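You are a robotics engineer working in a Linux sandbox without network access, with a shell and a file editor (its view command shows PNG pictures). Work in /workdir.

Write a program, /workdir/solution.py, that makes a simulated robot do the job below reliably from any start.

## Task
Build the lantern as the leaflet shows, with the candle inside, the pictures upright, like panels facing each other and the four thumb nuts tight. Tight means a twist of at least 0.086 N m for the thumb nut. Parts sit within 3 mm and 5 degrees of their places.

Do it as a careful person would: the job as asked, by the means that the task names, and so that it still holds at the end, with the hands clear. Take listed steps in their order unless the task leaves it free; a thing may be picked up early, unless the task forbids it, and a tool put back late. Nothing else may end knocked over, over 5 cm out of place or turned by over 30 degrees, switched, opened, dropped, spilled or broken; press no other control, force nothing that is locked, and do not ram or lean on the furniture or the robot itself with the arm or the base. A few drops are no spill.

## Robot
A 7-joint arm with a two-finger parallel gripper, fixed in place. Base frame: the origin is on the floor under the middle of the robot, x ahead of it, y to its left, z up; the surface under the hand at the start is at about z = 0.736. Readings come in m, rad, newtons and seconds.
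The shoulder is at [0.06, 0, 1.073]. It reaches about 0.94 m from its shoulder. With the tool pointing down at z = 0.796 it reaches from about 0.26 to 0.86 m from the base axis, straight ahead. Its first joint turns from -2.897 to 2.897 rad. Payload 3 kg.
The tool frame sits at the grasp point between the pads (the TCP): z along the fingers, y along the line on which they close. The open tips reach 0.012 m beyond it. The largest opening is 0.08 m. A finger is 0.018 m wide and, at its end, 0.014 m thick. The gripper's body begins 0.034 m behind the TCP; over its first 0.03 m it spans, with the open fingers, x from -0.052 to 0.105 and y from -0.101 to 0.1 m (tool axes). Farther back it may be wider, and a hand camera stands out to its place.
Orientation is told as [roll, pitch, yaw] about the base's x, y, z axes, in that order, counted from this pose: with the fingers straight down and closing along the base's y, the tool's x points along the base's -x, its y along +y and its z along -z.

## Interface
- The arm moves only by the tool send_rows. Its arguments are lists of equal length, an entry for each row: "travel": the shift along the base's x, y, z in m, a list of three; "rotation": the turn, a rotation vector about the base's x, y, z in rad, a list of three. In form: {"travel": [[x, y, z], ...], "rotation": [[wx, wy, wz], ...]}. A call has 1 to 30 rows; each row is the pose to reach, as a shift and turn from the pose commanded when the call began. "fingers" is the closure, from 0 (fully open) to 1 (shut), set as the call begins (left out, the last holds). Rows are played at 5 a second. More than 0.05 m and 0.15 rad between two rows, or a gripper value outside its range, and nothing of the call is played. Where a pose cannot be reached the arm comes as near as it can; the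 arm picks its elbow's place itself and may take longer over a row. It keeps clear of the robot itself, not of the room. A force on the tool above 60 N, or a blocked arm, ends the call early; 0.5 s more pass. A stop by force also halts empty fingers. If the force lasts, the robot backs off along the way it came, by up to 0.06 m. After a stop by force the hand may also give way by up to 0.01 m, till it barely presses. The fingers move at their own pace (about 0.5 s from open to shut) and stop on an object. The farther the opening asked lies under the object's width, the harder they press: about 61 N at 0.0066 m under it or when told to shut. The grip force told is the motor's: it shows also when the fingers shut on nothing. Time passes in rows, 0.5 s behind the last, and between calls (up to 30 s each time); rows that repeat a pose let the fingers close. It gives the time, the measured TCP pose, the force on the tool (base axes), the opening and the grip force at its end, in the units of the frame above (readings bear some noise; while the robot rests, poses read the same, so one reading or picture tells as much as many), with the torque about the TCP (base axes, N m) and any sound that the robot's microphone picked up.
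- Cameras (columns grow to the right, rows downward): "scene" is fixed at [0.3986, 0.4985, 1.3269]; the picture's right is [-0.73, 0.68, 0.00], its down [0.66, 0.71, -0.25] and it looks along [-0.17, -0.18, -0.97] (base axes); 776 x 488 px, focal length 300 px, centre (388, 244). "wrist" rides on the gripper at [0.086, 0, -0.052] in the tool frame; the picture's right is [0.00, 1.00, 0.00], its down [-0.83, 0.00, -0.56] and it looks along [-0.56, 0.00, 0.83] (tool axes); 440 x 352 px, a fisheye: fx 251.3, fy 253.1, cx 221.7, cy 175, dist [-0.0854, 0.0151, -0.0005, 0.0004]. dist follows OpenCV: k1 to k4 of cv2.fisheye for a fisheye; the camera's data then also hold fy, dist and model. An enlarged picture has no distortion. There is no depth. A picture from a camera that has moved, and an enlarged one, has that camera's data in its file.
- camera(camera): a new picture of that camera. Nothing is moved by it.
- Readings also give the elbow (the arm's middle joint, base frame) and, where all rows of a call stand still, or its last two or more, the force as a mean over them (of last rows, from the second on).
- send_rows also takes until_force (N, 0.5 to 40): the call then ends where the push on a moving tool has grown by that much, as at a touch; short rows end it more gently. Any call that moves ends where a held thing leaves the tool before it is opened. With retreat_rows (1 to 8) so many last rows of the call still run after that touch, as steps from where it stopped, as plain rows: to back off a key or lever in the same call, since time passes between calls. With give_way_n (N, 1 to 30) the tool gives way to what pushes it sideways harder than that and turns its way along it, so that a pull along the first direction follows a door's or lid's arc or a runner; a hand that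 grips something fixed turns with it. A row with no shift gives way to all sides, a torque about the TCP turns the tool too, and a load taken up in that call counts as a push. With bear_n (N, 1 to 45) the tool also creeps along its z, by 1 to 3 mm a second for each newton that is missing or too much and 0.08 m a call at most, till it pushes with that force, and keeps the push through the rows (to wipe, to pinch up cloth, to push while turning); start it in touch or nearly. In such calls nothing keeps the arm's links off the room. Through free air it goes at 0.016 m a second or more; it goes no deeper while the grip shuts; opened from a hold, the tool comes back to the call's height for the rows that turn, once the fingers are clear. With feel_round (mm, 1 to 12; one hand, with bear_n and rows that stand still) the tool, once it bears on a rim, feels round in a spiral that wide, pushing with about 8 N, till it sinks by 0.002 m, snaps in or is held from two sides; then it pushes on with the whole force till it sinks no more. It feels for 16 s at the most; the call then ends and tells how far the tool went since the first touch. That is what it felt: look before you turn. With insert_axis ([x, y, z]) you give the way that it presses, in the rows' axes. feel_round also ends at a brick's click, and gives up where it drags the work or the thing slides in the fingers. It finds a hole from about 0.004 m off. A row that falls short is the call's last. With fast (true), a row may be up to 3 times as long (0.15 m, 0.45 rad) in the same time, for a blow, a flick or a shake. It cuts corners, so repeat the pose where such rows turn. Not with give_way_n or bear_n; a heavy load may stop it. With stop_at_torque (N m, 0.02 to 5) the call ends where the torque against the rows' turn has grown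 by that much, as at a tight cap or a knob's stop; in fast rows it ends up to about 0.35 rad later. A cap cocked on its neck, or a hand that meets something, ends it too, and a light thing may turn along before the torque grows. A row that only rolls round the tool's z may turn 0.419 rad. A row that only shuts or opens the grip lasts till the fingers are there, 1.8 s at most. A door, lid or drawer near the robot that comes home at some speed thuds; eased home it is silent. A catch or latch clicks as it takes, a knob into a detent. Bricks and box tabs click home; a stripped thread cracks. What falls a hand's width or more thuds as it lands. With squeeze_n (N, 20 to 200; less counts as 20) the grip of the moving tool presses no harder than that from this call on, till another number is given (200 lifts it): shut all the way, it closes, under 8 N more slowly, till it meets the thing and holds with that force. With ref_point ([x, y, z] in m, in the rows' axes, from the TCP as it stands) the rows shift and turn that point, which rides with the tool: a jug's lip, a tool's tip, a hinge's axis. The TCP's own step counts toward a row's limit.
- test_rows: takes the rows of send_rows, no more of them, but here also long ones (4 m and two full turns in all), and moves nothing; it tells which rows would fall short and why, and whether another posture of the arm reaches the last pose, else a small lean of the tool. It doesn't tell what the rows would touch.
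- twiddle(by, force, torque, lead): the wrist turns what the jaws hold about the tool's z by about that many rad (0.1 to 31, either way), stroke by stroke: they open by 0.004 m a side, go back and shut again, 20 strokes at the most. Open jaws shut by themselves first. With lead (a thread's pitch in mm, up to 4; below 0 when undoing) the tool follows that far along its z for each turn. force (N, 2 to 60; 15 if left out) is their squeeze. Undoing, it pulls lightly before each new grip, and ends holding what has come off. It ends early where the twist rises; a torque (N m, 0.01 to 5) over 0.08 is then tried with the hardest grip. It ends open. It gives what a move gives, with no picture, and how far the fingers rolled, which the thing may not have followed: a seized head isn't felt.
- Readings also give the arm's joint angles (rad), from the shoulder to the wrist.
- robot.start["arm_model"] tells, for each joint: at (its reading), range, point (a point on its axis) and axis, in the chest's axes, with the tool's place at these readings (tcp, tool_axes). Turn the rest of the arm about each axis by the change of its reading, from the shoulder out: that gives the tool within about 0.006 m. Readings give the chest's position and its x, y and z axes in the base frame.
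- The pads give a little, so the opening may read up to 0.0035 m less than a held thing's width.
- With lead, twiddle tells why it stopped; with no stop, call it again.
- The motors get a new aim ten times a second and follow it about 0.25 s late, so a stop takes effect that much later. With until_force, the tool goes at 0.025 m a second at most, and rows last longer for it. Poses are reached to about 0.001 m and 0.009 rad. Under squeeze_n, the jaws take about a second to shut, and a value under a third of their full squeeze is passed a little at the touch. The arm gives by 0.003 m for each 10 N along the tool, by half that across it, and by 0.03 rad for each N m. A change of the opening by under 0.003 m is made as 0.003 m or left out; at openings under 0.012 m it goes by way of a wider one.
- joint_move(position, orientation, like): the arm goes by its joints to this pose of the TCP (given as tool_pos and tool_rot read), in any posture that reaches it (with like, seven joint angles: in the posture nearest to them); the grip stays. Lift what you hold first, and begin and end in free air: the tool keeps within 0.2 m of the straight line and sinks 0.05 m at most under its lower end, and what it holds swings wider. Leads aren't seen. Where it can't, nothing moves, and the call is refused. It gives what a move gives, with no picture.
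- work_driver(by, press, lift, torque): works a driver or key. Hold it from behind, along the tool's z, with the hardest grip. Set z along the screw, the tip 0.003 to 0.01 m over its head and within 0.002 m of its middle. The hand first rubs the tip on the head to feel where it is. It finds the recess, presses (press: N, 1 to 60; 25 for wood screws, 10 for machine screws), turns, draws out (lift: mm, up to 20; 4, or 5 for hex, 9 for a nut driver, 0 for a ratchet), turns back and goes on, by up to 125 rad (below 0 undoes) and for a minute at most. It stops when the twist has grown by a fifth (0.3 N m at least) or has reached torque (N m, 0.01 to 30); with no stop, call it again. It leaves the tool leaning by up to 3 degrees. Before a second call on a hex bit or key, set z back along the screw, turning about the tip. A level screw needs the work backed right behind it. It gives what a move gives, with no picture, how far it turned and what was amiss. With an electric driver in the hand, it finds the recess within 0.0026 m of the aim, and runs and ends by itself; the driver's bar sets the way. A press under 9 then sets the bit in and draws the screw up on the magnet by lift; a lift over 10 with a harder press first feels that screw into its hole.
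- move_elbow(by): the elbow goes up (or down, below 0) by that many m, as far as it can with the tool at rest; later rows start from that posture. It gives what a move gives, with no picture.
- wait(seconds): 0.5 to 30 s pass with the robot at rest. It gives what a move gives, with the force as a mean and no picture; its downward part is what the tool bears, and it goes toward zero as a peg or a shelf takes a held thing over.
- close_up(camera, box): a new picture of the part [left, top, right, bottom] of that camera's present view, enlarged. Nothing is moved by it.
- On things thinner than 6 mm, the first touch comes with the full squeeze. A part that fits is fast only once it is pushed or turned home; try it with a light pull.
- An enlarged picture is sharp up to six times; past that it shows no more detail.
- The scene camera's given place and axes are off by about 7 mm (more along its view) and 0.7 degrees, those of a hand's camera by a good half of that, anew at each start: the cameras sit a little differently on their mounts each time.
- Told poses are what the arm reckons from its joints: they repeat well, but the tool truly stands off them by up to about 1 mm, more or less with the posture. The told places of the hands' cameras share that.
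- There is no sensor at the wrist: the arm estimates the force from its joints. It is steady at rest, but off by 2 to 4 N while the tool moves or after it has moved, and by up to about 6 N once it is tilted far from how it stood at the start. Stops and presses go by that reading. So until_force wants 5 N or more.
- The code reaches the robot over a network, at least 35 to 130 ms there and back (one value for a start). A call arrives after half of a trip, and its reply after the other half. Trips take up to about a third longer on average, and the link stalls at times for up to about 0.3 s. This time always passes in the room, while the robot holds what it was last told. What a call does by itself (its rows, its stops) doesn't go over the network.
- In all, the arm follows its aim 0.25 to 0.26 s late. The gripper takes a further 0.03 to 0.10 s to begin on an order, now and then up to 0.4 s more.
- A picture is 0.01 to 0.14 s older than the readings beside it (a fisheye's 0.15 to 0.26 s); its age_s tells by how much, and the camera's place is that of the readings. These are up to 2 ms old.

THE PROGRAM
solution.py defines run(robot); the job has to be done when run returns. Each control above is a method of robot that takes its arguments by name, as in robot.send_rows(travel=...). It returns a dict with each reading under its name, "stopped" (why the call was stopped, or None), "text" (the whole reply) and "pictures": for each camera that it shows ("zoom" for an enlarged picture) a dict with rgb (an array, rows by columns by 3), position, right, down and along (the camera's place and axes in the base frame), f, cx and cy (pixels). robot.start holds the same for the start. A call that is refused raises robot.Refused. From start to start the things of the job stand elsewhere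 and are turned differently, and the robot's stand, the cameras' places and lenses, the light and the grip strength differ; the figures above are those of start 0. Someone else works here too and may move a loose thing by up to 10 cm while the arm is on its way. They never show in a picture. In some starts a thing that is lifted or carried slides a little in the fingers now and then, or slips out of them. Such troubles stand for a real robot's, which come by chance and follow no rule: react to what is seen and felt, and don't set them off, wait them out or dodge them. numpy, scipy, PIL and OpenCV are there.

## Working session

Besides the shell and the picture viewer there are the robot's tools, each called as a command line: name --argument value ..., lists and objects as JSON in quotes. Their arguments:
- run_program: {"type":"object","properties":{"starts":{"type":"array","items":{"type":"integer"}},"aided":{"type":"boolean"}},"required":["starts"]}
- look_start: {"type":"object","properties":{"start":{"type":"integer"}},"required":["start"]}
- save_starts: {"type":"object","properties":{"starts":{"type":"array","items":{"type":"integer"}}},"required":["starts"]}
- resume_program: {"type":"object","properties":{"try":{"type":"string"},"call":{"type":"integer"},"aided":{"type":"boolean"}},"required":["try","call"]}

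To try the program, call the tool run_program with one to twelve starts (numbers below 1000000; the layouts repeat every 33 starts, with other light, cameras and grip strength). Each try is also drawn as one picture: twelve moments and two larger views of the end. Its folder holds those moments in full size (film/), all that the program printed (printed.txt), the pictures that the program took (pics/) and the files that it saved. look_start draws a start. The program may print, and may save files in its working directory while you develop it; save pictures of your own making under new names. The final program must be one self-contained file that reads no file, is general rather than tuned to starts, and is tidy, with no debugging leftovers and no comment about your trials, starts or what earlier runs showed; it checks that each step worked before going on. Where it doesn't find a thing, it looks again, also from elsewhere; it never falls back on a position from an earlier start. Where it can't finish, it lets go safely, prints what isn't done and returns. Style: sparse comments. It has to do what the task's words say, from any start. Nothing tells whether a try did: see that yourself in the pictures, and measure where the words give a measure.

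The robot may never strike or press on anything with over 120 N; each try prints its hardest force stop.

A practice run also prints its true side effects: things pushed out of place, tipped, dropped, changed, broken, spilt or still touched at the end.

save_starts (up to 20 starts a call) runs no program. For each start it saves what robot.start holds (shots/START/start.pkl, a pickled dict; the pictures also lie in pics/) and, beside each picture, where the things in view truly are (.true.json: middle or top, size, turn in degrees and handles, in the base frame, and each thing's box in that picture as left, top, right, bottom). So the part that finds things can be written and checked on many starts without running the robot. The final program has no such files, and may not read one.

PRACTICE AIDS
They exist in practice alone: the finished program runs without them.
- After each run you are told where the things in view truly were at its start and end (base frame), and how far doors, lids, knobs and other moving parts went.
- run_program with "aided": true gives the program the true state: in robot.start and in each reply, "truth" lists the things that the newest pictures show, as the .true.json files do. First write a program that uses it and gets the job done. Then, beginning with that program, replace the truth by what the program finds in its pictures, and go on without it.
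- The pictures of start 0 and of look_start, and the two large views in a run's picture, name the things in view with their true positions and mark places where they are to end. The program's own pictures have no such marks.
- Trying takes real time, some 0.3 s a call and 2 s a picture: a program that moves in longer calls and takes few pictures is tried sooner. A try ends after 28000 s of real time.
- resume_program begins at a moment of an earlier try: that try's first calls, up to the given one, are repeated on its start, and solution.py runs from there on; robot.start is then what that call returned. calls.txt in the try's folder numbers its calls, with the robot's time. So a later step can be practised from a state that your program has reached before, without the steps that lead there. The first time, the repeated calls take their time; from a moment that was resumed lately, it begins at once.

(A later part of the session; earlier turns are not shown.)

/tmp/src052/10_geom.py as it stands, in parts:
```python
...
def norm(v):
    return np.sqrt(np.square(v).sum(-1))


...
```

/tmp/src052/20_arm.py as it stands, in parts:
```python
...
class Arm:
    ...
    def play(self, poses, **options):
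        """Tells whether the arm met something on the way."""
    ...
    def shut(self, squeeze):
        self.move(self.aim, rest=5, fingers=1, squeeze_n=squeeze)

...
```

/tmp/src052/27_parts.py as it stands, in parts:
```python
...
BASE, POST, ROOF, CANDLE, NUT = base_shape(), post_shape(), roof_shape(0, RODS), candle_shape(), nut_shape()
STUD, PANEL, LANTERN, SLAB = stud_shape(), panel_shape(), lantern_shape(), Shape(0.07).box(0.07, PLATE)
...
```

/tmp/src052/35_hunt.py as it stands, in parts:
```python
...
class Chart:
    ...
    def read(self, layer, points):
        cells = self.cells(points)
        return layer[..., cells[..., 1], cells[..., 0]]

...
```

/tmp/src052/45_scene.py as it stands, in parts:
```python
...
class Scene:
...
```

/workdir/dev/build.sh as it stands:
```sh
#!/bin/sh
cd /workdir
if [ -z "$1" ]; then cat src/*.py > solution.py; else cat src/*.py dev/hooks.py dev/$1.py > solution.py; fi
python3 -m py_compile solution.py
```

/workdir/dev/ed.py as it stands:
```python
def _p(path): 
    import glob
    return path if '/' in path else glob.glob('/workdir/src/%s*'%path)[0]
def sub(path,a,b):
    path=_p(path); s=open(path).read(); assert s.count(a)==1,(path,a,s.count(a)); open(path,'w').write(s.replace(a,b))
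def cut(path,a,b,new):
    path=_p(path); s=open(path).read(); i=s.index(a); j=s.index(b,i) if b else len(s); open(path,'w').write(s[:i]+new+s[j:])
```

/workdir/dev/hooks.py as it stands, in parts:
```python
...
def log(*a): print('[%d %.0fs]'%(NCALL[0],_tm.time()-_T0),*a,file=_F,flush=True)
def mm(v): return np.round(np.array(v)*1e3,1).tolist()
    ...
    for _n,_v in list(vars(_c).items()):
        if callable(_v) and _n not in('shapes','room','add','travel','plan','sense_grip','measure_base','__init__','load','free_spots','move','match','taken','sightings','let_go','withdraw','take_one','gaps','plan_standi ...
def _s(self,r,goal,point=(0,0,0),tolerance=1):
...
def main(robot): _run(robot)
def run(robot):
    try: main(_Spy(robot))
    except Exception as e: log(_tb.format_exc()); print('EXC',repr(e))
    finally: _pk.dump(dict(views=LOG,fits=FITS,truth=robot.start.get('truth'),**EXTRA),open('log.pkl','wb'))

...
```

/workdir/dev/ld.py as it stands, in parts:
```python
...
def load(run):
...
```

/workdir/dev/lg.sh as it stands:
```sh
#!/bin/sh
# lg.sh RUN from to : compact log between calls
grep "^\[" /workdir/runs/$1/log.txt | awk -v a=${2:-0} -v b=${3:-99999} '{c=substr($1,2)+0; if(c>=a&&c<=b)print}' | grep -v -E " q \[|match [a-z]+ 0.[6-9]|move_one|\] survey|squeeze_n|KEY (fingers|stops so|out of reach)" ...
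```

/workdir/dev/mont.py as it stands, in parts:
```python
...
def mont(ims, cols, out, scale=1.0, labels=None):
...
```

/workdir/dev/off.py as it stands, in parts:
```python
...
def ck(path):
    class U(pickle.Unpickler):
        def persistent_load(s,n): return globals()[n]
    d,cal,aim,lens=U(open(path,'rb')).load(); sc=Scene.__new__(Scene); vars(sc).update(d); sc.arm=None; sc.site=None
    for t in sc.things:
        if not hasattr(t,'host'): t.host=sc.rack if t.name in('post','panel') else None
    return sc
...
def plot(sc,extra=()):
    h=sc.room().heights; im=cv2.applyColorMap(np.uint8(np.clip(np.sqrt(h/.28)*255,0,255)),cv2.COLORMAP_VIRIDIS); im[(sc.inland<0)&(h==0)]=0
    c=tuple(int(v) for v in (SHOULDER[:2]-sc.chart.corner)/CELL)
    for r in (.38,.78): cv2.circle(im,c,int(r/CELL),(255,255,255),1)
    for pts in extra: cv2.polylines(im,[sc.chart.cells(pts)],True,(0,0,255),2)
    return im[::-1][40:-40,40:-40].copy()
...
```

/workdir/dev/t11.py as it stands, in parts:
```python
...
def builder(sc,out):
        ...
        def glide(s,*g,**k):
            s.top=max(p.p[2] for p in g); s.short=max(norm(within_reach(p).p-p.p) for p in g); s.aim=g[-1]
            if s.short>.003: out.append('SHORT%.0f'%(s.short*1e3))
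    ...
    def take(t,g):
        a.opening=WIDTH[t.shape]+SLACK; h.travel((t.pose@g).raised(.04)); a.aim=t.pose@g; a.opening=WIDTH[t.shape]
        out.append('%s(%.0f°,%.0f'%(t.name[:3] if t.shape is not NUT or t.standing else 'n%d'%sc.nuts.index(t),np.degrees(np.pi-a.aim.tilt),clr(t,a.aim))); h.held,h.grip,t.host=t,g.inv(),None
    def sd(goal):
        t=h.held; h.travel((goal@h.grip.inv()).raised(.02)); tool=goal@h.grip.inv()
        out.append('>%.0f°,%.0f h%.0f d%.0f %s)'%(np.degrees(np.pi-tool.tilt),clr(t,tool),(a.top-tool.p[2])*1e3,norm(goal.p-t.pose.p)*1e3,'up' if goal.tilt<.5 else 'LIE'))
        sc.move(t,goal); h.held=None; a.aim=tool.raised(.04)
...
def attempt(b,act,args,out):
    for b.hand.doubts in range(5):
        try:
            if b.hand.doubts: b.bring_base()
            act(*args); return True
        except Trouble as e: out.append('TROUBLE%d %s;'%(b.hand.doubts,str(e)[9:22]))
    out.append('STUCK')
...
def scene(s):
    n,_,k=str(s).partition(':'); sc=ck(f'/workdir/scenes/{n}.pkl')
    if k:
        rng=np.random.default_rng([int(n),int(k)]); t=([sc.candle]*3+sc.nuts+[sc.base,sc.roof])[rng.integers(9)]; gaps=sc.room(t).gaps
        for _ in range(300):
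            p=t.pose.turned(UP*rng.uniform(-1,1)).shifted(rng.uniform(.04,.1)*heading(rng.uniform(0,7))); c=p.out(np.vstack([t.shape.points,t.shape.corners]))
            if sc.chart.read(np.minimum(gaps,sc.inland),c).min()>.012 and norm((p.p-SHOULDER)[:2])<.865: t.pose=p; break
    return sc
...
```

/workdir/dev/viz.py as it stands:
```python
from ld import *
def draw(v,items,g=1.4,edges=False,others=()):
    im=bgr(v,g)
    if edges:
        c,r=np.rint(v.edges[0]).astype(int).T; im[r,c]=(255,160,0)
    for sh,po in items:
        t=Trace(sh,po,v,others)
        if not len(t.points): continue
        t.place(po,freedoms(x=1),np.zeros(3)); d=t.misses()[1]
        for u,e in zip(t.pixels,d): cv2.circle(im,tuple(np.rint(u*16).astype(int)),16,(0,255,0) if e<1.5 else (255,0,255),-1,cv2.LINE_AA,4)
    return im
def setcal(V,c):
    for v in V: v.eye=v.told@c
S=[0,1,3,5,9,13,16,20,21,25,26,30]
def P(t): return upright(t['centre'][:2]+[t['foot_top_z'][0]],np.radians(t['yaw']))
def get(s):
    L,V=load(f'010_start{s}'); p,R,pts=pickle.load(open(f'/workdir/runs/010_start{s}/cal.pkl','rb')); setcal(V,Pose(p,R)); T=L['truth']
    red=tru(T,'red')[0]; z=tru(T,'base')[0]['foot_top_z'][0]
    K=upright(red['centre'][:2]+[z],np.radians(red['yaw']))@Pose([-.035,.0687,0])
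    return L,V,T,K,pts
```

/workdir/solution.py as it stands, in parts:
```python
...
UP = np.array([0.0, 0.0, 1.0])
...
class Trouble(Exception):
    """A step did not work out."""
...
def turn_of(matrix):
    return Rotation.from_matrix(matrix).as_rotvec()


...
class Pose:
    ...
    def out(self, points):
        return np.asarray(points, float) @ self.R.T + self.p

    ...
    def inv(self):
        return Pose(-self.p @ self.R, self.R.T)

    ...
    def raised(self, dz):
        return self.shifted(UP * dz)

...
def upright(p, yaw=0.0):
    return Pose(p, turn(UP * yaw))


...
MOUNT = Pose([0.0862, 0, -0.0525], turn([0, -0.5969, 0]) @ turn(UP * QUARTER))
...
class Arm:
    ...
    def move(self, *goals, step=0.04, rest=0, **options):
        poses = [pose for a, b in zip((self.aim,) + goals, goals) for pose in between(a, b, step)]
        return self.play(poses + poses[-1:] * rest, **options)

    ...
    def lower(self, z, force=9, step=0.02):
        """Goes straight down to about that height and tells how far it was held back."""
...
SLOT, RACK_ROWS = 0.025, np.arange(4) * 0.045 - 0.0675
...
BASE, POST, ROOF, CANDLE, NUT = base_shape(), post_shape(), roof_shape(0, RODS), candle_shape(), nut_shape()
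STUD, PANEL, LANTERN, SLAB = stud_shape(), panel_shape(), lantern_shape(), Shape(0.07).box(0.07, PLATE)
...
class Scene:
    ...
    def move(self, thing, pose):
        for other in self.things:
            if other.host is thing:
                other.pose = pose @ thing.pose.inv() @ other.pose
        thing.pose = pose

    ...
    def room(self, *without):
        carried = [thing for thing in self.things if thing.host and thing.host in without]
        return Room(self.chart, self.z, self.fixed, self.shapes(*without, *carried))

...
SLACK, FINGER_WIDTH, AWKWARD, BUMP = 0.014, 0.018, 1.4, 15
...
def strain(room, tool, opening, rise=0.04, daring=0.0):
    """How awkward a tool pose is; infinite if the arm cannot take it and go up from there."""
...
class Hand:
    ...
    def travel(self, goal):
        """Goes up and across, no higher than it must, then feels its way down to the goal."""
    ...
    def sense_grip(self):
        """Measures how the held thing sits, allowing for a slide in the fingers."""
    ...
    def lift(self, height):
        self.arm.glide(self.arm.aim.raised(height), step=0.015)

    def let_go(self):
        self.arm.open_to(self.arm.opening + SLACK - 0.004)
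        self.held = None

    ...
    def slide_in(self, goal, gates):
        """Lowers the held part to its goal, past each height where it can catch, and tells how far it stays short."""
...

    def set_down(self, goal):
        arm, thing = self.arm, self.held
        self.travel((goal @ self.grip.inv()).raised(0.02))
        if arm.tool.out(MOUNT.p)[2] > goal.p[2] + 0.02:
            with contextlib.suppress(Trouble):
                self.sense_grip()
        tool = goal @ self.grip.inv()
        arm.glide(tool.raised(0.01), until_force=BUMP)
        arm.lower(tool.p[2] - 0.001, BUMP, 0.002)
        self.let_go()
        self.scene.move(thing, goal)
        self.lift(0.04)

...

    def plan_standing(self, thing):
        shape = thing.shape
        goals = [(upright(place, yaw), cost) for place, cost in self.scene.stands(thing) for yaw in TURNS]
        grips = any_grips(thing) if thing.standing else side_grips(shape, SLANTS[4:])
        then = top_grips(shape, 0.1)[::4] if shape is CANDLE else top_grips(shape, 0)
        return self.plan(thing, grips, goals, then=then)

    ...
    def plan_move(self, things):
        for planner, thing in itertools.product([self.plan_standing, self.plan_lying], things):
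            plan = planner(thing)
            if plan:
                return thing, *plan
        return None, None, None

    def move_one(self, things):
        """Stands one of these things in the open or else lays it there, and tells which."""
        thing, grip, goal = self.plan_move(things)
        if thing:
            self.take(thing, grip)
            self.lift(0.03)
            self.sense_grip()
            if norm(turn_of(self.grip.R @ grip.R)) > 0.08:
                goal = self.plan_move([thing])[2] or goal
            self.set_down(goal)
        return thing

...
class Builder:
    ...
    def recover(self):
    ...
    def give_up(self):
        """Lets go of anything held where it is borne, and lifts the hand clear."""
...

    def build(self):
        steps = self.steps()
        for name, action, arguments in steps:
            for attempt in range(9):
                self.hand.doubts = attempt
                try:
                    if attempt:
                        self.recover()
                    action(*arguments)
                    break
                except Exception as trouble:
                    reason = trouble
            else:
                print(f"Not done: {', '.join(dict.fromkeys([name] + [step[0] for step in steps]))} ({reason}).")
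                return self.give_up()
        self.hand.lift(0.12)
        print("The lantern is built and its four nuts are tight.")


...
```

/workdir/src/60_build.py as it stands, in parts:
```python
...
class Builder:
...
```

```bash
cd /workdir && cat src/45_scene.py
```

```text
# ---------------------------------------------------------------- what stands where

SURE, LIKELY, STILL_THERE, FAINT = 0.55, 0.46, 0.38, 0.31
EYE_HEIGHT = 0.43


class Thing:
    def __init__(self, name, shape, pose, host=None):
        self.name, self.shape, self.pose, self.host = name, shape, pose, host

    @property
    def standing(self):
        return self.pose.tilt < 0.3

    @property
    def stray(self):
        """A small part that may be moved about until its turn comes."""
        return not self.host and (self.shape in (NUT, CANDLE) or self.shape is POST and not self.standing)

    @property
    def middle(self):
        return self.pose.out(self.shape.middle)

    @property
    def corners(self):
        return self.pose.out(self.shape.corners)


def on_its_side(shape, tilt=QUARTER):
    pose = Pose(-shape.middle).turned([tilt, 0, 0], np.zeros(3))
    return pose.raised(-pose.out(shape.corners)[:, 2].min())


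RESTS = {RACK: [(Pose(), 2 * np.pi)],
         BASE: [(Pose(), QUARTER)],
         ROOF: [(Pose(), QUARTER)],
         LANTERN: [(Pose(), QUARTER)],
         NUT: [(on_its_side(NUT), 2 * np.pi), (Pose(), 0.01), (on_its_side(NUT, ON_CONE), 2 * np.pi)],
         CANDLE: [(Pose(), 0.01), (on_its_side(CANDLE), 2 * np.pi)],
         POST: [(on_its_side(POST), np.pi), (Pose(), QUARTER)],
         PANEL: [(on_its_side(PANEL), np.pi)]}


def sliding(shape, pose, distance, dz=0.0):
    """The freedoms of a thing that rests on a level surface."""
    standing = pose.tilt < 0.3
    hinges = pose.R.T[:{POST: 2, PANEL: 1}.get(shape, 0) * standing]
    spin = min(0.3, distance / norm((pose.out(shape.corners) - pose.out(shape.middle))[:, :2]).max())
    if standing and shape in (NUT, CANDLE):
        spin = 0
    return np.vstack([freedoms(distance, distance, dz, rz=spin), turning(hinges, 0.03)])


def red_spots(view, z, grey, ratio):
    """Areas and places of the patches in a picture where red outweighs the other colours by that ratio."""
    red, green, blue = np.moveaxis((view.smooth + 3) / grey, -1, 0)
    mask = np.uint8((red > ratio * np.maximum(green, blue)) & (red > 0.35))
    mask = cv2.morphologyEx(mask, cv2.MORPH_CLOSE, np.ones((15, 15)))
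    _, _, stats, middles = cv2.connectedComponentsWithStats(mask)
    spots = view.on_level(middles[1:], z)
    areas = stats[1:, cv2.CC_STAT_AREA] * (view.eye.into(spots)[:, 2] / view.f) ** 2
    return [(area, spot) for area, spot in zip(areas, spots) if area > 0.0005 and norm(spot - SHOULDER) < 1]


def colour_at(points, views, others=()):
    colours = [view.colours(points[in_sight(view, points, others)]) for view in views]
    return np.median(np.vstack(colours + [np.ones(3)]), 0)


def finger_colour(view):
    """The fingers are grey, so they show the colour cast."""
    points = grid([0.0105], view.opening / 2 + np.array([0.018, 0.021]), [-0.02, -0.016, -0.012])
    return np.median(view.in_hand().colours(np.vstack([points, points * [1, -1, 1]])), 0) + 1


def camera_over(place, yaw, pitch):
    tool = tool_pose([0, 0, 0], yaw, heading(yaw + QUARTER) * pitch)
    tool = tool.shifted(place - tool.out(MOUNT.p))
    outward, distance = heading(bearing(tool.p - SHOULDER)), norm((tool.p - SHOULDER)[:2])
    return within_reach(tool.shifted(outward * (0.02 + max(0, 0.38 - distance)))).shifted(-0.02 * outward)


def camera_facing(point, place, pitch):
    middle = middle_yaw(place)
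    return camera_over(place, middle + np.clip(wrap(bearing(point - place) - middle), -2.5, 2.5), pitch)


class Scene:
    VIEWPOINTS = [(-0.21, -0.16, 0.1), (-0.19, 0.13, 0.1), (0.05, 0.2, 0.1),
                  (0.22, 0.11, 0.1), (0.19, -0.16, 0.1), (0, -0.06, 0.3)]
    TILES = [(45, 25, 235, 215), (208, 25, 398, 215), (125, 140, 319, 325)]

    def __init__(self, arm):
        self.arm, self.z, self.things, self.site = arm, 0.736, [], None
        rack, views = self.find_rack()
        self.middle, self.facing = rack.out([0.11, -0.1, 0]), rack.yaw
        self.chart = Chart(self.middle, 0.48)
        self.views = views = views + self.survey(self.middle)
        arm.open_to(0.016)
        arm.glide(arm.aim)
        arm.correction, points = calibrate(views, arm.look(arm.tool.out([0.009, 0, 0.002]), 0.028))
        for view in views:
            view.eye = view.told @ arm.correction
        for _ in range(2):
            guesses = hunt(FULL_RACK, Pose(), 2 * np.pi, views, self.chart, self.z, 3)
            fits = [fit(FULL_RACK, at, views, sliding(RACK, at, 0.006, 0.012), step=0.002, tries=2) for at in guesses]
            rack, share = best_of(fits)
            if share < FAINT:
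                raise Trouble("the rack is not where it was")
            self.z = rack.p[2]
        self.rack = self.add("rack", RACK, rack)
        self.posts = [self.add("post", POST, rack @ place, self.rack) for place in RACK_POSTS]
        self.panels = [self.add("panel", PANEL, rack @ place, self.rack) for place in RACK_PANELS]
        for part in self.posts + self.panels:
            part.pose = self.match(part, part.pose, 0.003)[0]
        face = grid([-0.03, 0.03], [0], [0.09, 0.1, 0.11])
        self.panels.sort(key=lambda p: np.divide(*colour_at(p.pose.out(face), views, self.shapes(p))[1::-1]))
        self.base, self.roof, self.candle = self.add("base", BASE), self.add("roof", ROOF), self.add("candle", CANDLE)
        self.nuts = [self.add("nut", NUT) for _ in RODS]
        for group in [self.base], [self.roof], [self.candle], self.nuts:
            self.find(group, self.middle)
            self.z = self.base.pose.p[2]
        self.inland, clutter = table_and_clutter(self.chart, views, self.z + 0.006, self.shapes())
        self.fixed = leaflet_heights(self.chart, points, rack)
        self.fixed[large_parts(clutter & (self.fixed == 0), 0.0015)] = CLUTTER_HEIGHT

    def add(self, name, shape, pose=None, host=None):
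        self.things.append(Thing(name, shape, pose, host))
        return self.things[-1]

    def move(self, thing, pose):
        for other in self.things:
            if other.host is thing:
                other.pose = pose @ thing.pose.inv() @ other.pose
        thing.pose = pose

    def close_lantern(self):
        """With its roof on, the lantern counts as one thing."""
        self.things = [thing for thing in self.things if thing.host is not self.base]
        self.base.name, self.base.shape = "lantern", LANTERN

    def beside_base(self):
        return [t for t in self.things if t is not self.rack and np.abs(self.base.pose.into(t.middle)[:2]).max() > 0.07]

    def shapes(self, *without):
        return [(thing.shape, thing.pose) for thing in self.things if thing.pose and thing not in without]

    def room(self, *without):
        carried = [thing for thing in self.things if thing.host and thing.host in without]
        return Room(self.chart, self.z, self.fixed, self.shapes(*without, *carried))

    def later_room(self, thing):
        """The room as it will be when this thing's turn comes, with the base's way to its site blocked."""
        site = self.site or self.base.pose
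        shapes = self.shapes(thing, self.base) + [(BASE, site)]
        if thing.shape is NUT:
            shapes = [(other.shape, other.pose) for other in self.nuts + [self.rack] if other is not thing]
            shapes += [(LANTERN, site)] + [(NUT, site @ Pose(rod + UP * ROOF_TOP)) for rod in RODS]
        way = [(SLAB, Pose(place, site.R)) for place in np.linspace(self.base.pose.p, site.p, 5)[1:]]
        return Room(self.chart, self.z, self.fixed, shapes + way)

    def free_spots(self, thing):
        """Open places on the table, each with a cost."""
        steps, radius = np.arange(-0.3, 0.31, 0.01), norm(thing.shape.corners[:, :2]).max() + 0.02
        places = grid(self.middle[0] + steps, self.middle[1] + steps, [self.z])
        gap = self.chart.read(np.minimum(self.room(thing).gaps, self.later_room(thing).gaps), places)
        inland = self.chart.read(self.inland, places)
        cost = 0.02 / np.clip(gap, 0.01, 0.07) + 0.04 / np.clip(inland, 0.01, 0.12) + norm(places - thing.middle)
        cost += 8 * np.maximum(0, norm((places - SHOULDER)[:, :2]) - 0.74)
        cost += 4 * np.maximum(0, 0.2 - norm(places - (self.site or self.base.pose).p))
        cost[np.minimum(gap, inland) < radius] = 99
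        spots, least = [], cost.min()
        while len(spots) < 70 and cost.min() < 99:
            spots.append((places[cost.argmin()], cost.min() - least))
            cost[norm(places - spots[-1][0]) < 0.021] = 99
        return spots

    def stands(self, thing):
        """Places where a thing can be stood; a lying nut needs the height of the fitted roof for that."""
        if thing.shape is NUT and not thing.standing:
            eaves = self.base.pose.out(circle(0.053, ROOF_TOP, 4))
            return [(place, 0) for place in eaves if self.base.shape is LANTERN]
        corners = self.roof.pose.out(SQUARE * 0.044 + UP * ROOF_PLATE)
        return self.free_spots(thing) + [(place, 0.5) for place in corners if thing.shape is CANDLE]

    def find_rack(self):
        """Looks along the table for the red panels, then checks that they stand in the rack."""
        arm, overviews = self.arm, []
        ahead = bearing(arm.tool.p - SHOULDER)
        arm.glide(arm.aim.at_height(self.z + 0.37))
        arm.untwist()
        for sweep, ratio in ([0, 0.7, -0.7], 2.2), ([-1.4, -0.35, 0.35, 1.4], 2), ([], 1.6):
            for yaw in np.clip(ahead + np.array(sweep), -1.9, 1.9):
                place = SHOULDER + 0.44 * heading(yaw) + 0.02 * UP
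                halfway = arm.aim.turned(UP * (yaw - bearing(arm.aim.p - SHOULDER)) / 2, SHOULDER)
                arm.glide(halfway, tool_pose(place, yaw, -0.2 * heading(yaw + QUARTER)))
                overviews.append(arm.shoot([70, 40, 374, 250]))
            self.grey = np.median([finger_colour(view) for view in overviews], 0)
            spots = [spot for view in overviews for spot in red_spots(view, self.z + 0.08, self.grey, ratio)]
            for _, spot in sorted(spots, key=lambda s: -s[0])[:4]:
                views = []
                for yaw in bearing(spot - SHOULDER) + np.array([-0.7, 0.7]):
                    arm.glide(camera_over(spot + 0.36 * UP - 0.17 * heading(yaw), yaw, 0.3))
                    views.append(arm.look(spot, 0.22))
                fits = [fit(FULL_RACK, guess, [view], freedoms(0.008, 0.008, 0.015, rz=0.05), step=0.003, tries=2)
                        for view in views
                        for guess in hunt(FULL_RACK, Pose(), 2 * np.pi, [view], Chart(spot, 0.28), self.z, 12)]
                pose, share = best_of(fits)
                if share > 0.55:
                    return pose, views
        raise Trouble("the rack was not found")

    def survey(self, middle):
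        views, around = [], upright(middle, self.facing).at_height(self.z)
        self.arm.glide(self.arm.aim.at_height(self.z + 0.36))
        for x, y, pitch in self.VIEWPOINTS:
            self.arm.glide(camera_facing(middle, around.out([x, y, EYE_HEIGHT]), pitch))
            views += [self.arm.shoot(tile) for tile in self.TILES]
            self.arm.raise_elbow()
        return views

    def match(self, thing, guess, distance, tries=2, views=None):
        """Fits a thing, with all that it carries, to these views or else to the last survey."""
        others = [(t.shape, guess @ thing.pose.inv() @ t.pose if t.host is thing else t.pose)
                  for t in self.things if t.pose and t is not thing]
        free = sliding(thing.shape, guess, distance, 0.003 * (thing.shape is BASE or bool(views)))
        return fit(thing.shape, guess, views or self.views, free, others, thing.shape.middle, step=0.0018, tries=tries)

    def match_any_turn(self, thing, guess, views=None):
        if thing.shape is NUT and guess.tilt > 0.3:
            turned = [guess.turned(UP * yaw, guess.out(UP * NUT_RADIUS)) for yaw in np.arange(10) * np.pi / 5]
            return best_of(self.match(thing, pose, 0.005, 1, views) for pose in turned)
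        if thing.shape in (BASE, LANTERN, RACK) and thing.pose:
            guess = guess.turned(UP * np.rint(wrap(thing.pose.yaw - guess.yaw) / QUARTER) * QUARTER)
        return self.match(thing, guess, 0.005, 2, views)

    def inspect(self, thing, guess):
        """Fits a doubtful find to enlarged pictures from three sides."""
        middle, views = guess.out(thing.shape.middle), []
        for place in middle * [1, 1, 0] + circle(0.12, self.z + EYE_HEIGHT, 3):
            self.arm.glide(camera_facing(middle, place, 0.3))
            views.append(self.arm.look(guess.out(thing.shape.corners), 0.02))
        return self.match_any_turn(thing, guess, views)

    def looks_like_nut(self, thing, guess):
        spot = guess.out(UP * (NUT_RADIUS if guess.tilt > 0.3 else 0.019))
        colour = colour_at(spot + circle(0.004, 0, 8), self.views, [(self.base.shape, self.base.pose)])
        red, green, blue = colour / self.grey
        return green > 1.55 * blue and 0.45 < green / red < 1.05 and self.match(thing, guess, 0.004, 1)[1] > FAINT

    def sightings(self, thing, resting, period, z):
        """Fitted poses of things like this one in the last survey."""
        shape, found = thing.shape, []
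        for guess in hunt(shape, resting, period, self.views, self.chart, z, 300 if shape is NUT else 6):
            middle = guess.out(shape.middle)
            again = any(share > 0.5 and norm(pose.out(shape.middle) - middle) < 0.014 for pose, share in found)
            known = again or self.taken(middle, thing)
            borne = z == self.z or self.taken([*middle[:2], z - 0.004], thing)
            if borne and not known and (shape is not NUT or self.looks_like_nut(thing, guess)):
                found.append(self.match_any_turn(thing, guess))
        return found

    def taken(self, point, thing):
        others = [t for t in self.things if t.pose and t is not thing and t.host is not thing]
        return any(t.shape.holds(t.pose.into(point), 0.001) for t in others)

    def candidates(self, things):
        """Poses that these like things may have, the likeliest first."""
        levels = [0, BOARD, PLATE, BOARD + SLOT] if things[0].shape in (NUT, CANDLE, POST) else [0]
        if self.base.shape is LANTERN:
            levels = [ROOF_TOP if level == PLATE else level for level in levels]
        found = [self.match(thing, thing.pose, 0.006) for thing in things if thing.pose]
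        for level, (resting, period) in itertools.product(levels, RESTS[things[0].shape]):
            found += self.sightings(things[0], resting, period, self.z + level)
            if sum(share > SURE for _, share in found) >= len(things):
                break
        return sorted(found, key=lambda f: -f[1])

    def find(self, things, near):
        """Locates like things, with new surveys from other places if need be."""
        missing, middle = list(things), things[0].shape.middle
        for place in [None, near + 0.05 * heading(self.facing), *(self.middle + circle(0.14, 0, 3))]:
            if place is not None:
                self.views = self.survey(place)
            for pose, share in self.candidates(missing)[:len(missing) + 3]:
                if missing and FAINT < share < SURE and not self.taken(pose.out(middle), missing[0]):
                    pose, share = self.inspect(missing[0], pose)
                if missing and share > LIKELY and not self.taken(pose.out(middle), missing[0]):
                    missing[0].host = None
                    self.move(missing.pop(0), pose)
            if not missing:
                return
        raise Trouble(f"a {missing[0].name} was not found")

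    def look_again(self):
        near = self.arm.tool.p
        self.views = self.survey(self.middle)
        for thing in self.things:
            if thing.host is not self.base:
                pose, share = self.match(thing, thing.pose, 0.006)
                if share > LIKELY:
                    self.move(thing, pose)
                else:
                    self.find([thing], near)
```

```bash
cd /workdir && cat > dev/falls.py <<'E'
"""consequences of slip-outs: thing, height of its middle over the table when the call stopped, hand speed, how far it ended from there"""
import pickle,sys,glob,re,numpy as np
rows=[]; runs=0; slipruns=0
for r in sys.argv[1:]:
  for d in sorted(glob.glob(f'/workdir/runs/{r}_start*')):
    try: L=pickle.load(open(d+'/log.pkl','rb'))
    except Exception: continue
    T=dict(L.get('truths',[])); z=L.get('scene',{}).get('z',.74); X=L.get('texts',[]); L=None; runs+=1; n=0
    g=lambda t,k:np.array([float(x) for x in re.search(k+r': \[?([-0-9., ]+)',t).group(1).replace(',',' ').split()])
    ok='built' in open(d+'/printed.txt').read()
    for i,(c,t) in enumerate(X):
        if 'left the tool' in t:
            p,pp=g(t,'tool_pos'),g(X[i-1][1],'tool_pos'); a=T[max(k for k in T if k<c)]
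            held=min(a,key=lambda x:np.linalg.norm((np.array(x['centre'])-pp)*[1,1,.2])); 
            olds=[x for k in T if c-60<k<c for x in T[k] if x['name']==held['name'] and np.linalg.norm(np.subtract(x['centre'],held['centre']))>.004]
            stay=[x for k in T if c-4<k<c for x in T[k] if x['name']==held['name'] and np.linalg.norm(np.subtract(x['centre'],held['centre']))>.004]
            new=[x for k in T if c+6<k<c+30 for x in T[k] if x['name']==held['name'] and not any(np.abs(np.subtract(x['centre'],y['centre'])).max()<.0025 for y in olds)]
            e=new[-1] if new else None; n+=1
            rows.append((held['name'].split()[-1],round(1e3*(held['centre'][2]+p[2]-pp[2]-z)),d[14:],c,'moved %.0f'%(1e3*np.linalg.norm((p-pp)[:2])),'end d%.0f z%.0f'%(1e3*np.linalg.norm((e['centre']-p)[:2]),1e3*(e['centre'][2]-z)) if e else 'unseen','ok' if ok else 'FAIL'))
    slipruns+=n>0
for x in sorted(rows): print(*x)
print(runs,slipruns)
E
timeout 500 python3 dev/falls.py 042 048 049 051 052 055
```

```text
base 93 052_start1185 708 moved 79 end d92 z81 FAIL
base 94 052_start1185 613 moved 100 end d113 z81 FAIL
base 95 052_start1185 235 moved 114 end d108 z81 FAIL
base 97 049_start1134 97 moved 60 end d72 z81 ok
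base 104 052_start1134 111 moved 53 end d81 z81 FAIL
base 104 052_start1185 542 moved 68 end d105 z81 FAIL
base 105 052_start1185 278 moved 33 end d60 z81 FAIL
base 105 052_start1185 368 moved 79 end d97 z81 FAIL
base 105 052_start1185 480 moved 81 end d110 z81 FAIL
base 106 049_start1134 141 moved 82 end d85 z81 ok
base 114 052_start1134 306 moved 14 end d72 z81 FAIL
base 117 052_start1134 222 moved 23 end d74 z81 FAIL
base 153 051_start1185 198 moved 4 end d45 z82 FAIL
base 187 052_start1134 152 moved 1 end d38 z85 FAIL
candle 54 051_start1185 289 moved 0 end d63 z34 FAIL
candle 113 051_start1185 239 moved 1 end d54 z34 FAIL
candle 136 049_start1146 108 moved 1 end d1 z33 ok
candle 177 052_start1198 77 moved 0 end d115 z20 FAIL
candle 189 055_start1221 99 moved 1 end d66 z33 FAIL
nut 21 052_start1134 350 moved 30 end d73 z9 FAIL
nut 23 052_start1134 265 moved 29 end d56 z9 FAIL
nut 39 049_start1152 91 moved 0 end d3 z9 FAIL
nut 40 055_start1233 55 moved 1 end d31 z12 FAIL
nut 43 048_start1100 74 moved 73 end d14 z10 ok
nut 60 051_start1185 342 moved 0 end d67 z10 FAIL
nut 119 048_start1106 770 moved 1 end d18 z9 ok
nut 125 048_start1121 741 moved 5 end d8 z9 ok
nut 125 055_start1253 521 moved 34 end d11 z9 FAIL
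nut 153 052_start1159 767 moved 1 end d138 z-731 FAIL
nut 179 055_start1253 712 moved 0 end d90 z9 FAIL
nut 191 052_start1176 645 moved 0 end d95 z10 ok
nut 191 055_start1253 479 moved 82 end d108 z9 FAIL
nut 192 049_start1134 536 moved 7 end d81 z9 ok
nut 193 042_start1065 779 moved 6 end d47 z10 ok
nut 193 055_start1221 529 moved 94 end d193 z-731 FAIL
nut 194 042_start1065 444 moved 37 end d94 z10 ok
nut 198 049_start1134 597 moved 2 end d1 z165 ok
nut 202 051_start1179 636 moved 19 end d62 z9 ok
nut 212 042_start1074 612 moved 61 end d124 z8 ok
nut 217 051_start1175 583 moved 3 end d19 z165 ok
nut 218 042_start1077 623 moved 3 end d4 z165 ok
nut 222 055_start1253 565 moved 85 end d201 z9 FAIL
panel 135 051_start1185 442 moved 0 unseen FAIL
panel 157 049_start1149 346 moved 1 end d5 z68 ok
panel 166 052_start1204 376 moved 1 end d2 z69 ok
panel 168 055_start1241 527 moved 1 end d2 z69 ok
panel 175 055_start1241 603 moved 1 end d12 z69 ok
panel 239 055_start1233 562 moved 32 end d66 z27 FAIL
panel 240 049_start1143 335 moved 211 end d40 z43 FAIL
post 167 055_start1253 191 moved 0 end d1 z70 FAIL
post 168 042_start1077 232 moved 1 end d1 z71 ok
post 168 042_start1077 271 moved 1 end d1 z71 ok
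post 168 048_start1106 184 moved 0 end d2 z71 ok
post 169 042_start1077 310 moved 1 end d1 z71 ok
post 169 048_start1103 190 moved 0 end d1 z71 ok
post 169 049_start1153 283 moved 0 end d1 z71 ok
post 178 049_start1153 244 moved 1 end d1 z71 ok
post 180 052_start1204 292 moved 0 end d1 z71 ok
post 187 052_start1195 115 moved 0 end d0 z71 ok
post 189 049_start1153 359 moved 0 end d1 z71 ok
post 197 055_start1233 330 moved 1 end d1 z70 FAIL
post 198 048_start1103 231 moved 1 end d1 z71 ok
post 237 042_start1071 268 moved 75 end d39 z70 ok
post 237 052_start1134 470 moved 258 end d102 z10 FAIL
post 238 052_start1159 218 moved 93 end d49 z70 FAIL
post 239 051_start1175 234 moved 133 end d31 z62 ok
post 240 055_start1241 269 moved 62 end d19 z71 ok
post 241 051_start1176 238 moved 74 end d101 z18 FAIL
roof 187 055_start1241 776 moved 0 end d2 z23 ok
66 29
```

```bash
cd /workdir && cat dev/e7.py dev/e11.py; grep -n "origin" src/*.py; grep -n "class Trouble" -A3 src/*.py
```

```text
def main(robot):
    import os
    S=int(os.getcwd().split('start')[-1]); rng=np.random.default_rng(S+int(os.getcwd().split('/')[-1][:3]))
    arm=Arm(robot); b=Builder(arm,Scene(arm)); sc=b.scene; h=b.hand
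    todo={CANDLE:0 if S%3==0 else -1,POST:rng.integers(4) if S%3 else -1,NUT:rng.integers(2,4)}; travel=h.travel; play=arm.play
    def drop_play(poses,**k):
        arm.play=play; n=max(3,int(len(poses)*rng.uniform(.25,.7))); play(poses[:n]); log('INJECT',h.held.name,n,len(poses),mm(arm.tool.p))
        arm.open_to(arm.opening+.008); arm.move(arm.aim,rest=3); arm.move(arm.aim.raised(.02),rest=3); arm.shut(200); return True
    def tr(goal):
        t=h.held
        if t and todo.get(t.shape,-1)==sum(o.shape is t.shape and o.host is sc.base for o in sc.things): todo[t.shape]=-1; arm.play=drop_play
        travel(goal)
    h.travel=tr; so=b.screw_on; forced=[S%2==0]
    def screw(rod):
        global choose_site
        if forced[0] and sum(bool(n.host) for n in sc.nuts)==2:
            forced[0]=False; gaps=np.minimum(sc.room(sc.base).gaps,sc.inland); cs=choose_site
            opts=[upright(sc.base.pose.p+.05*heading(a),sc.base.pose.yaw+.3) for a in TURNS]; opts=[p for p in opts if norm((p.out(RODS)-SHOULDER)[:,:2]).max()<.76]
            q=[None,max(opts,key=lambda p:sc.chart.read(gaps,p.out(RIM)).min())]; choose_site=lambda *a:q.pop(); log('FORCED MOVE')
            try: b.bring_base()
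            finally: choose_site=cs
        so(rod)
    b.screw_on=screw
    b.build()
def main(robot):
    import os
    S=int(os.getcwd().split('start')[-1]); rng=np.random.default_rng(S+int(os.getcwd().split('/')[-1][:3]))
    arm=Arm(robot); b=Builder(arm,Scene(arm)); sc=b.scene; h=b.hand
    todo={CANDLE:0 if S%2==0 else -1,POST:rng.integers(3)}; travel=h.travel; play=arm.play; last=todo[POST]+1
    def drop_play(poses,**k):
        arm.play=play; n=max(3,int((len(poses)-4)*rng.uniform(.3,.85))); play(poses[:n]); log('INJECT',h.held.name,n,len(poses),mm(arm.tool.p))
        play(poses[n:n+3],fingers=1-(arm.opening+.006)/.08); arm.move(arm.aim.raised(.02),rest=3); arm.shut(200); return True
    def tr(goal):
        t=h.held
        if t and started and todo.get(t.shape,-1)==sum(o.shape is t.shape and o.host is sc.base for o in sc.things): todo[t.shape]=-1; arm.play=drop_play
        travel(goal)
    h.travel=tr; steps=b.steps; started=[]
    def st():
        for s in steps():
            if s[0]=='candle': started.append(1)
            if s[0]=='nuts': continue
            if s[0]=='panels' or sum(p.host is sc.base for p in sc.posts)>=last and all(p.host for p in sc.posts): return
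            yield s
    b.steps=st
    pb=b.pull_base
    def pull(site):
        r=pb(site)
        log('PULLED' if r else 'SITE','left %.0f'%(1e3*norm(site.out(RODS)-sc.base.pose.out(RODS)).max()))
        return r
    b.pull_base=pull
    b.build()
src/27_parts.py:1:# ---------------------------------------------------------------- the parts, each with its origin under its middle
src/50_hand.py:86:        self.held, self.grip, self.origin = None, None, None
src/50_hand.py:145:        self.held, self.origin, thing.host, tool = thing, pose, None, arm.locate()
src/50_hand.py:218:            slot = upright(self.origin.out(UP * SLOT / 2), self.origin.yaw).raised(-SLOT / 2)
src/50_hand.py:223:            thing.pose, thing.host = self.origin, self.scene.rack
src/50_hand.py:225:        elif thing.shape is POST or thing.stray and not self.plan(thing, [], [(self.origin, 0)]):
src/50_hand.py:226:            self.set_down(self.plan_move([thing])[2] or self.origin)
src/50_hand.py:228:            self.set_down(self.origin)
src/60_build.py:230:            self.scene.move(hand.held, hand.origin)
src/10_geom.py:17:class Trouble(Exception):
src/10_geom.py-18-    """A step did not work out."""
src/10_geom.py-19-
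src/10_geom.py-20-
```

```bash
cd /workdir && PYTHONPATH=dev python3 - <<'E'
from ed import *
cut('50','    def set_down(self, goal):','    def plan_standing','''    def landing(self, grip, goal):
        """The tool pose that puts the held thing at its goal, or askew there if it has turned too far from that grip."""
        tool, corners = goal @ self.grip.inv(), self.held.shape.corners
        if strain(self.scene.room(self.held), tool.raised(0.005), self.arm.opening) == np.inf:
            tool = goal @ grip
        return tool.raised(max(0, goal.out(corners)[:, 2].min() - (tool @ self.grip).out(corners)[:, 2].min()))

    def set_down(self, grip, goal):
        arm, thing = self.arm, self.held
        self.travel(self.landing(grip, goal).raised(0.02))
        if arm.tool.out(MOUNT.p)[2] > goal.p[2] + 0.02:
            with contextlib.suppress(Trouble):
                self.sense_grip()
        tool = self.landing(grip, goal)
        arm.glide(tool.raised(0.01), until_force=BUMP)
        arm.lower(tool.p[2] - 0.001, BUMP, 0.002)
        self.let_go()
        self.scene.move(thing, goal)
        self.lift(0.04)

    def put_away(self):
        """Frees the hand: a thing goes back where it came from, or else onto a free spot."""
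        thing, origin = self.held, self.way_back[1]
        if thing.shape is PANEL:
            slot = upright(origin.out(UP * SLOT / 2), origin.yaw).raised(-SLOT / 2)
            self.travel((slot @ self.grip.inv()).raised(SLOT + 0.02))
            if self.slide_in(slot, [SLOT]) > SLOT / 2:
                raise Trouble("the panel does not go into the rack")
            self.let_go()
            thing.pose, thing.host = origin, self.scene.rack
            self.lift(0.04)
        elif thing.shape is POST or thing.stray and not self.plan(thing, [], [(origin, 0)]):
            self.set_down(*(self.plan_move([thing])[1] or self.way_back))
        else:
            self.set_down(*self.way_back)

''')
sub('50','self.held, self.grip, self.origin = None','self.held, self.grip, self.way_back = None')
sub('50','self.held, self.origin, thing.host, tool = thing, pose, None','self.held, self.way_back, thing.host, tool = thing, (grip, pose), None')
sub('50','''                return thing, *plan
        return None, None, None''','''                return thing, plan
        return None, None''')
sub('50','''        thing, grip, goal = self.plan_move(things)
        if thing:
            self.take(thing, grip)
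            self.lift(0.03)
            self.sense_grip()
            if norm(turn_of(self.grip.R @ grip.R)) > 0.08:
                goal = self.plan_move([thing])[2] or goal
            self.set_down(goal)
''','''        thing, plan = self.plan_move(things)
        if thing:
            self.take(thing, plan[0])
            self.lift(0.03)
            self.sense_grip()
            askew = norm(turn_of(self.grip.R @ plan[0].R))
            if askew > 0.08:
                would_topple = askew > 0.3 > plan[1].tilt
                plan = self.plan_move([thing])[1] or (self.way_back if would_topple else plan)
            self.set_down(*plan)
''')
sub('60','hand.held, hand.origin)','hand.held, hand.way_back[1])')
sub('10','''    """A step did not work out."""
''','''    """A step did not work out."""


class Lost(Trouble):
    """A thing was not found, though it was looked for from all sides."""
''')
sub('45','raise Trouble(f"a {missing[0].name} was not found")','raise Lost(f"a {missing[0].name} was not found")')
cut('60','    def build(self):','def run(robot)','''    def attempt(self, action, arguments):
        """Tries a step, with a new look round after each trouble, and tells the last trouble if it can't be done."""
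        troubles = []
        while len(troubles) < 9 and sum(isinstance(trouble, Lost) for trouble in troubles) < 3:
            self.hand.doubts = len(troubles)
            try:
                if troubles:
                    self.recover()
                action(*arguments)
                return None
            except Exception as trouble:
                troubles.append(trouble.with_traceback(None))
        return troubles[-1]

    def build(self):
        steps = self.steps()
        for name, action, arguments in steps:
            trouble = self.attempt(action, arguments)
            if trouble:
                print(f"Not done: {', '.join(dict.fromkeys([name] + [step[0] for step in steps]))} ({trouble}).")
                return self.give_up()
        self.hand.lift(0.12)
        print("The lantern is built and its four nuts are tight.")


''')
s=open('/workdir/dev/t11.py').read().replace('def sd(goal):','def sd(grip,goal):'); open('/workdir/dev/t11.py','w').write(s)
s=open('/workdir/dev/hooks.py').read().replace("'handles','start_thread'","'handles','attempt','landing','start_thread'"); open('/workdir/dev/hooks.py','w').write(s)
E
grep -n "def plan_standing\|def run(robot)" -B3 src/*.py | head -20; dev/build.sh; awk 'length>120' solution.py; dev/lg.sh 055_start1233 40 260 | grep -v -E "match|sight|fit#|LOWER|ALIGN|SQUARE|joint_move" | head -70
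```

```text
src/50_hand.py-234-        else:
src/50_hand.py-235-            self.set_down(*self.way_back)
src/50_hand.py-236-
src/50_hand.py:237:    def plan_standing(self, thing):
--
src/60_build.py-277-        print("The lantern is built and its four nuts are tight.")
src/60_build.py-278-
src/60_build.py-279-
src/60_build.py:280:def run(robot):
        """The tool pose that puts the held thing at its goal, or askew there if it has turned too far from that grip."""
[42] rackshare 0.70
[42] rackshare 0.15
[42] rackshare 0.12
[42] rackshare 0.70
[42] rackshare 0.51
[42] rackshare 0.55
[42] find
[42] find
[42] find
[42] find
[42] scene z 0.7496 nuts 4 cal [0.1 -2.3 -4.1] [-0.9 -4.8 -4.2]
[42] errors [0 1.2 1.0 1.0 0.9 0.6 0.7 1.2 1.1 0.9 0.8 1.1 1.6 0.8 1.1 0.9]
[42] build
[42] bring_base
[42] make_room
[42] plan nut None
[42] plan nut None
[42] plan nut None
[42] plan nut tilt 0.00/0.00 clear 0.034/0.014
[42] take nut
[55] send_rows {} stop: stopped in row 6: the held thing left the tool; the commanded pose is now the measured one F [2.1 -0.5 1.9] w 0 
[55] TROUBLE make_room the arm was stopped on its way
[55] recover
[58] look_again
[84] find
[84] bring_base
[84] make_room
[84] plan nut tilt 0.00/0.00 clear 0.034/0.022
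[84] take nut
[98] GRIP nut mid [0.2 -0.1 2.3] true-est [-1.0 0.2 0.2]
[98] set_down
[103] GRIP nut mid [0.5 -0.1 2.3] true-est [0.1 -0.1 -0.3]
[110] plan nut None
[110] plan nut None
[110] plan nut tilt 0.00/0.00 clear 0.008/0.008
[110] take nut
[125] GRIP nut mid [0.6 0 5.0] true-est [-0.9 -0.2 -0.3]
[125] set_down
[131] GRIP nut mid [0.7 -0.1 5.0] true-est [-0.8 0.3 -0.2]
[138] plan nut None
[138] plan nut None
[138] pull_base
[138] plan base tilt 0.00/0.00 clear 0.034/0.034
[138] take base
[148] drag
[153] pull_base
[153] plan base tilt 0.00/0.00 clear 0.034/0.034
[153] take base
[165] drag
[170] pull_base
[170] plan base tilt 0.00/0.00 clear 0.034/0.034
[170] take base
[180] drag
[185] pull_base
[185] make_room
[185] plan nut None
[185] plan nut None
[185] pull_base
[185] bring_base
[185] make_room
[185] plan nut None
[185] plan nut None
[185] pull_base
[185] make_room
[185] plan nut None
[185] plan nut None
[185] pull_base
[185] install
[185] plan candle None
[185] plan candle None
```

```bash
cd /workdir && PYTHONPATH=dev python3 - <<'E'
from ed import *
sub('50','or askew there if it has turned too far from that grip.','or askew there if it has turned out of that grip.')
E
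dev/lg.sh 055_start1233 185 270 | grep -v -E "match|sight|fit#|LOWER|ALIGN|SQUARE|joint_move|nut None" | tail -32; ls runs/055_start1233/ck* | tr '\n' ' '; cd dev; python3 - <<'E'
from off import *
mont([plot(ck('/workdir/runs/055_start1233/ck%d.pkl'%k)) for k in (42,185)]+[plot(ck('/workdir/runs/055_start1221/ck42.pkl'))],3,'/workdir/v/a.png',1.2,['42','185','1221'])
E
```

```text
[185] pull_base
[185] make_room
[185] pull_base
[185] bring_base
[185] make_room
[185] pull_base
[185] make_room
[185] pull_base
[185] install
[185] plan candle None
[185] plan candle None
[185] TROUBLE install there is no way to take a candle
[185] recover
[187] look_again
[213] bring_base
[213] make_room
[213] pull_base
[213] plan base tilt 0.00/0.00 clear 0.034/0.034
[213] take base
[225] drag
[230] pull_base
[230] install
[230] plan candle None
[230] plan candle tilt 0.30/0.30 clear 0.008/0.014
[230] take candle
[244] GRIP candle mid [-1.6 -0.1 5.9] true-est [0.3 0.5 0.4]
[244] set_down
[250] GRIP candle mid [-1.7 -0.1 5.9] true-est [-0.3 1.0 0.6]
[255] plan candle tilt 0.00/0.00 clear 0.022/0.014
[255] take candle
runs/055_start1233/ck1130.pkl runs/055_start1233/ck1160.pkl runs/055_start1233/ck1443.pkl runs/055_start1233/ck1471.pkl runs/055_start1233/ck1501.pkl runs/055_start1233/ck185.pkl runs/055_start1233/ck213.pkl runs/055_start1233/ck230.pkl runs/055_start1233/ck282.pkl runs/055_start1233/ck318.pkl runs/055_start1233/ck359.pkl runs/055_start1233/ck393.pkl runs/055_start1233/ck42.pkl runs/055_start1233/ck422.pkl runs/055_start1233/ck454.pkl runs/055_start1233/ck486.pkl runs/055_start1233/ck516.pkl runs/055_start1233/ck548.pkl runs/055_start1233/ck84.pkl Traceback (most recent call last):
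  File "<stdin>", line 2, in <module>
  File "/workdir/dev/off.py", line 7, in ck
    d,cal,aim,lens=U(open(path,'rb')).load(); sc=Scene.__new__(Scene); vars(sc).update(d); sc.arm=None; sc.site=None
                     ~~~~^^^^^^^^^^^
FileNotFoundError: [Errno 2] No such file or directory: '/workdir/runs/055_start1221/ck42.pkl'
```

View /workdir/v/a.png

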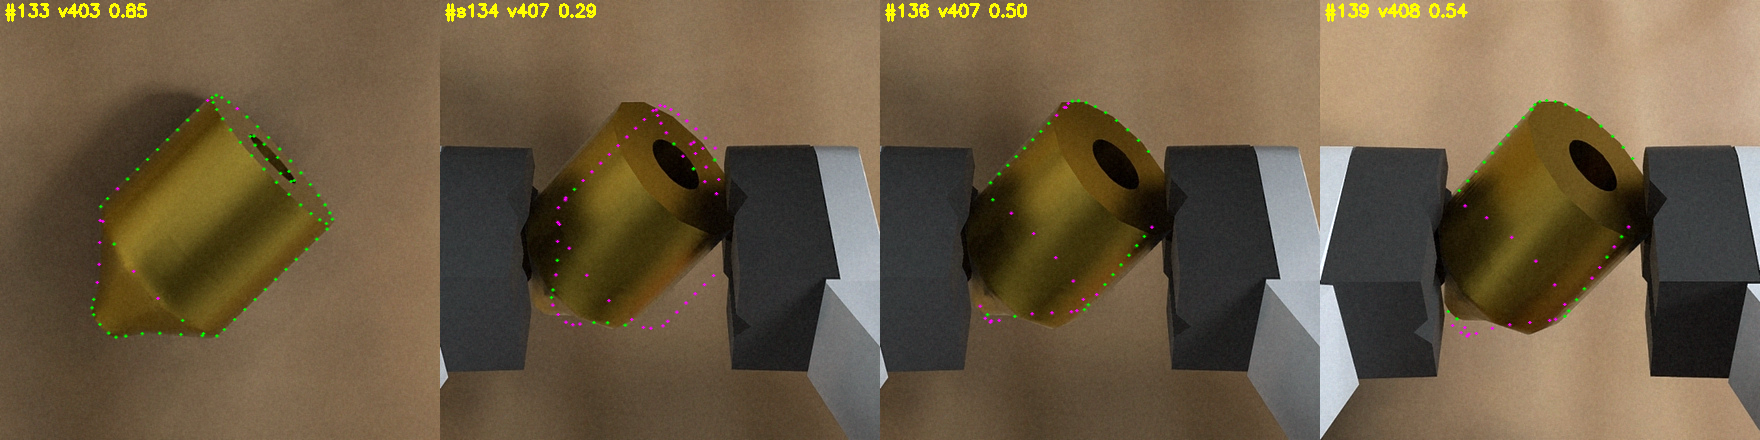

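```bash
cd /workdir && dev/lg.sh 055_start1251 482 530 | grep -v -E "match|sight|fit#|LOWER|ALIGN|SQUARE|joint_move|nut None" | head -20; dev/lg.sh 055_start1251 896 990 | grep -v -E "match|sight|LOWER|ALIGN|SQUARE|joint_move|nut None|sense_grip" | head -36; grep "plan panel" runs/055_start1251/log.txt
```

```text
[482] install
[482] plan panel None
[482] TROUBLE install there is no way to take a panel
[482] recover
[484] look_again
[511] bring_base
[511] install
[511] plan panel tilt 0.40/0.40 clear 0.002/0.008
[511] take panel
[527] GRIP panel mid [20.3 0.4 46.9] true-est [1.0 -1.5 0.2]
[896] screw_on
[896] TROUBLE screw_on there is no way to take a nut
[896] recover
[898] look_again
[924] bring_base
[924] make_room
[924] pull_base
[924] plan lantern tilt 0.00/0.00 clear 0.034/0.034
[924] take lantern
[928] fit#172 take LANTERN 0.73 [-0.4 0 0] [0 0 0.7]
[934] drag
[939] fit#173 measure_base LANTERN 0.65 [0.3 -0.4 0] [0 0 -4.4]
[939] pull_base
[939] plan lantern tilt 0.00/0.00 clear 0.034/0.034
[939] take lantern
[942] fit#174 take LANTERN 0.75 [0 -0.5 0] [0 0 4.3]
[948] drag
[953] fit#175 measure_base LANTERN 0.77 [0.4 -0.6 0] [0 0 -0.4]
[953] pull_base
[953] plan lantern tilt 0.00/0.00 clear 0.034/0.034
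[953] take lantern
[957] fit#176 take LANTERN 0.70 [0 0.2 0] [0 0 -0.6]
[963] drag
[968] fit#177 measure_base LANTERN 0.68 [-0.2 -0.3 0] [0 0 -1.3]
[968] pull_base
[968] screw_on
[968] plan nut tilt 0.19/1.38 clear 0.014/0.004
[968] take nut
[974] fit#178 take NUT 0.62 [-0.4 -0.3 0] [0 0 18.5]
[982] GRIP nut mid [-1.3 0 7.1] true-est [1.7 -1.1 -0.1]
[982] set_down
[988] GRIP nut mid [-1.2 -0.1 7.0] true-est [0.6 0.5 0.6]
[452 866s]   plan panel None
[452 866s]   plan panel tilt 0.03/0.00 clear 0.004/0.022
[482 920s]   plan panel None
[511 953s]   plan panel tilt 0.40/0.40 clear 0.002/0.008
[540 1008s]   plan panel tilt 0.03/0.00 clear 0.008/0.022
[577 1072s]   plan panel tilt 0.03/0.00 clear 0.034/0.022
```

```bash
cd /workdir && cat > dev/e13.py <<'E'
def main(robot):
    import os
    S=int(os.getcwd().split('start')[-1]); rng=np.random.default_rng(S)
    arm=Arm(robot); b=Builder(arm,Scene(arm)); sc=b.scene; h=b.hand
    todo={0,1,2,3}-{int(rng.integers(3))}; travel=h.travel; play=arm.play
    def drop_play(poses,**k):
        arm.play=play; n=max(3,int((len(poses)-4)*rng.uniform(.2,.8))); play(poses[:n]); log('INJECT',h.held.name,n,len(poses),mm(arm.tool.p))
        play(poses[n:n+3],fingers=1-(arm.opening+.008)/.08); arm.move(arm.aim.raised(.02),rest=3); arm.shut(200); return True
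    def tr(goal):
        t=h.held; k=sum(o.host is sc.base for o in sc.nuts)
        if t and t.shape is NUT and sc.base.shape is LANTERN and k in todo: todo.remove(k); arm.play=drop_play
        travel(goal)
    h.travel=tr
    b.build()
E
dev/build.sh; cd dev; timeout 200 python3 t11.py 0 13 2>&1 | tail -3; cd ..; dev/build.sh e13
```

```text
0 19 moves 22 early babaca tight 5 Site8
13 41 moves 26 early can0n1n2n3bababaca tight 5 Site9 SHORT4
```

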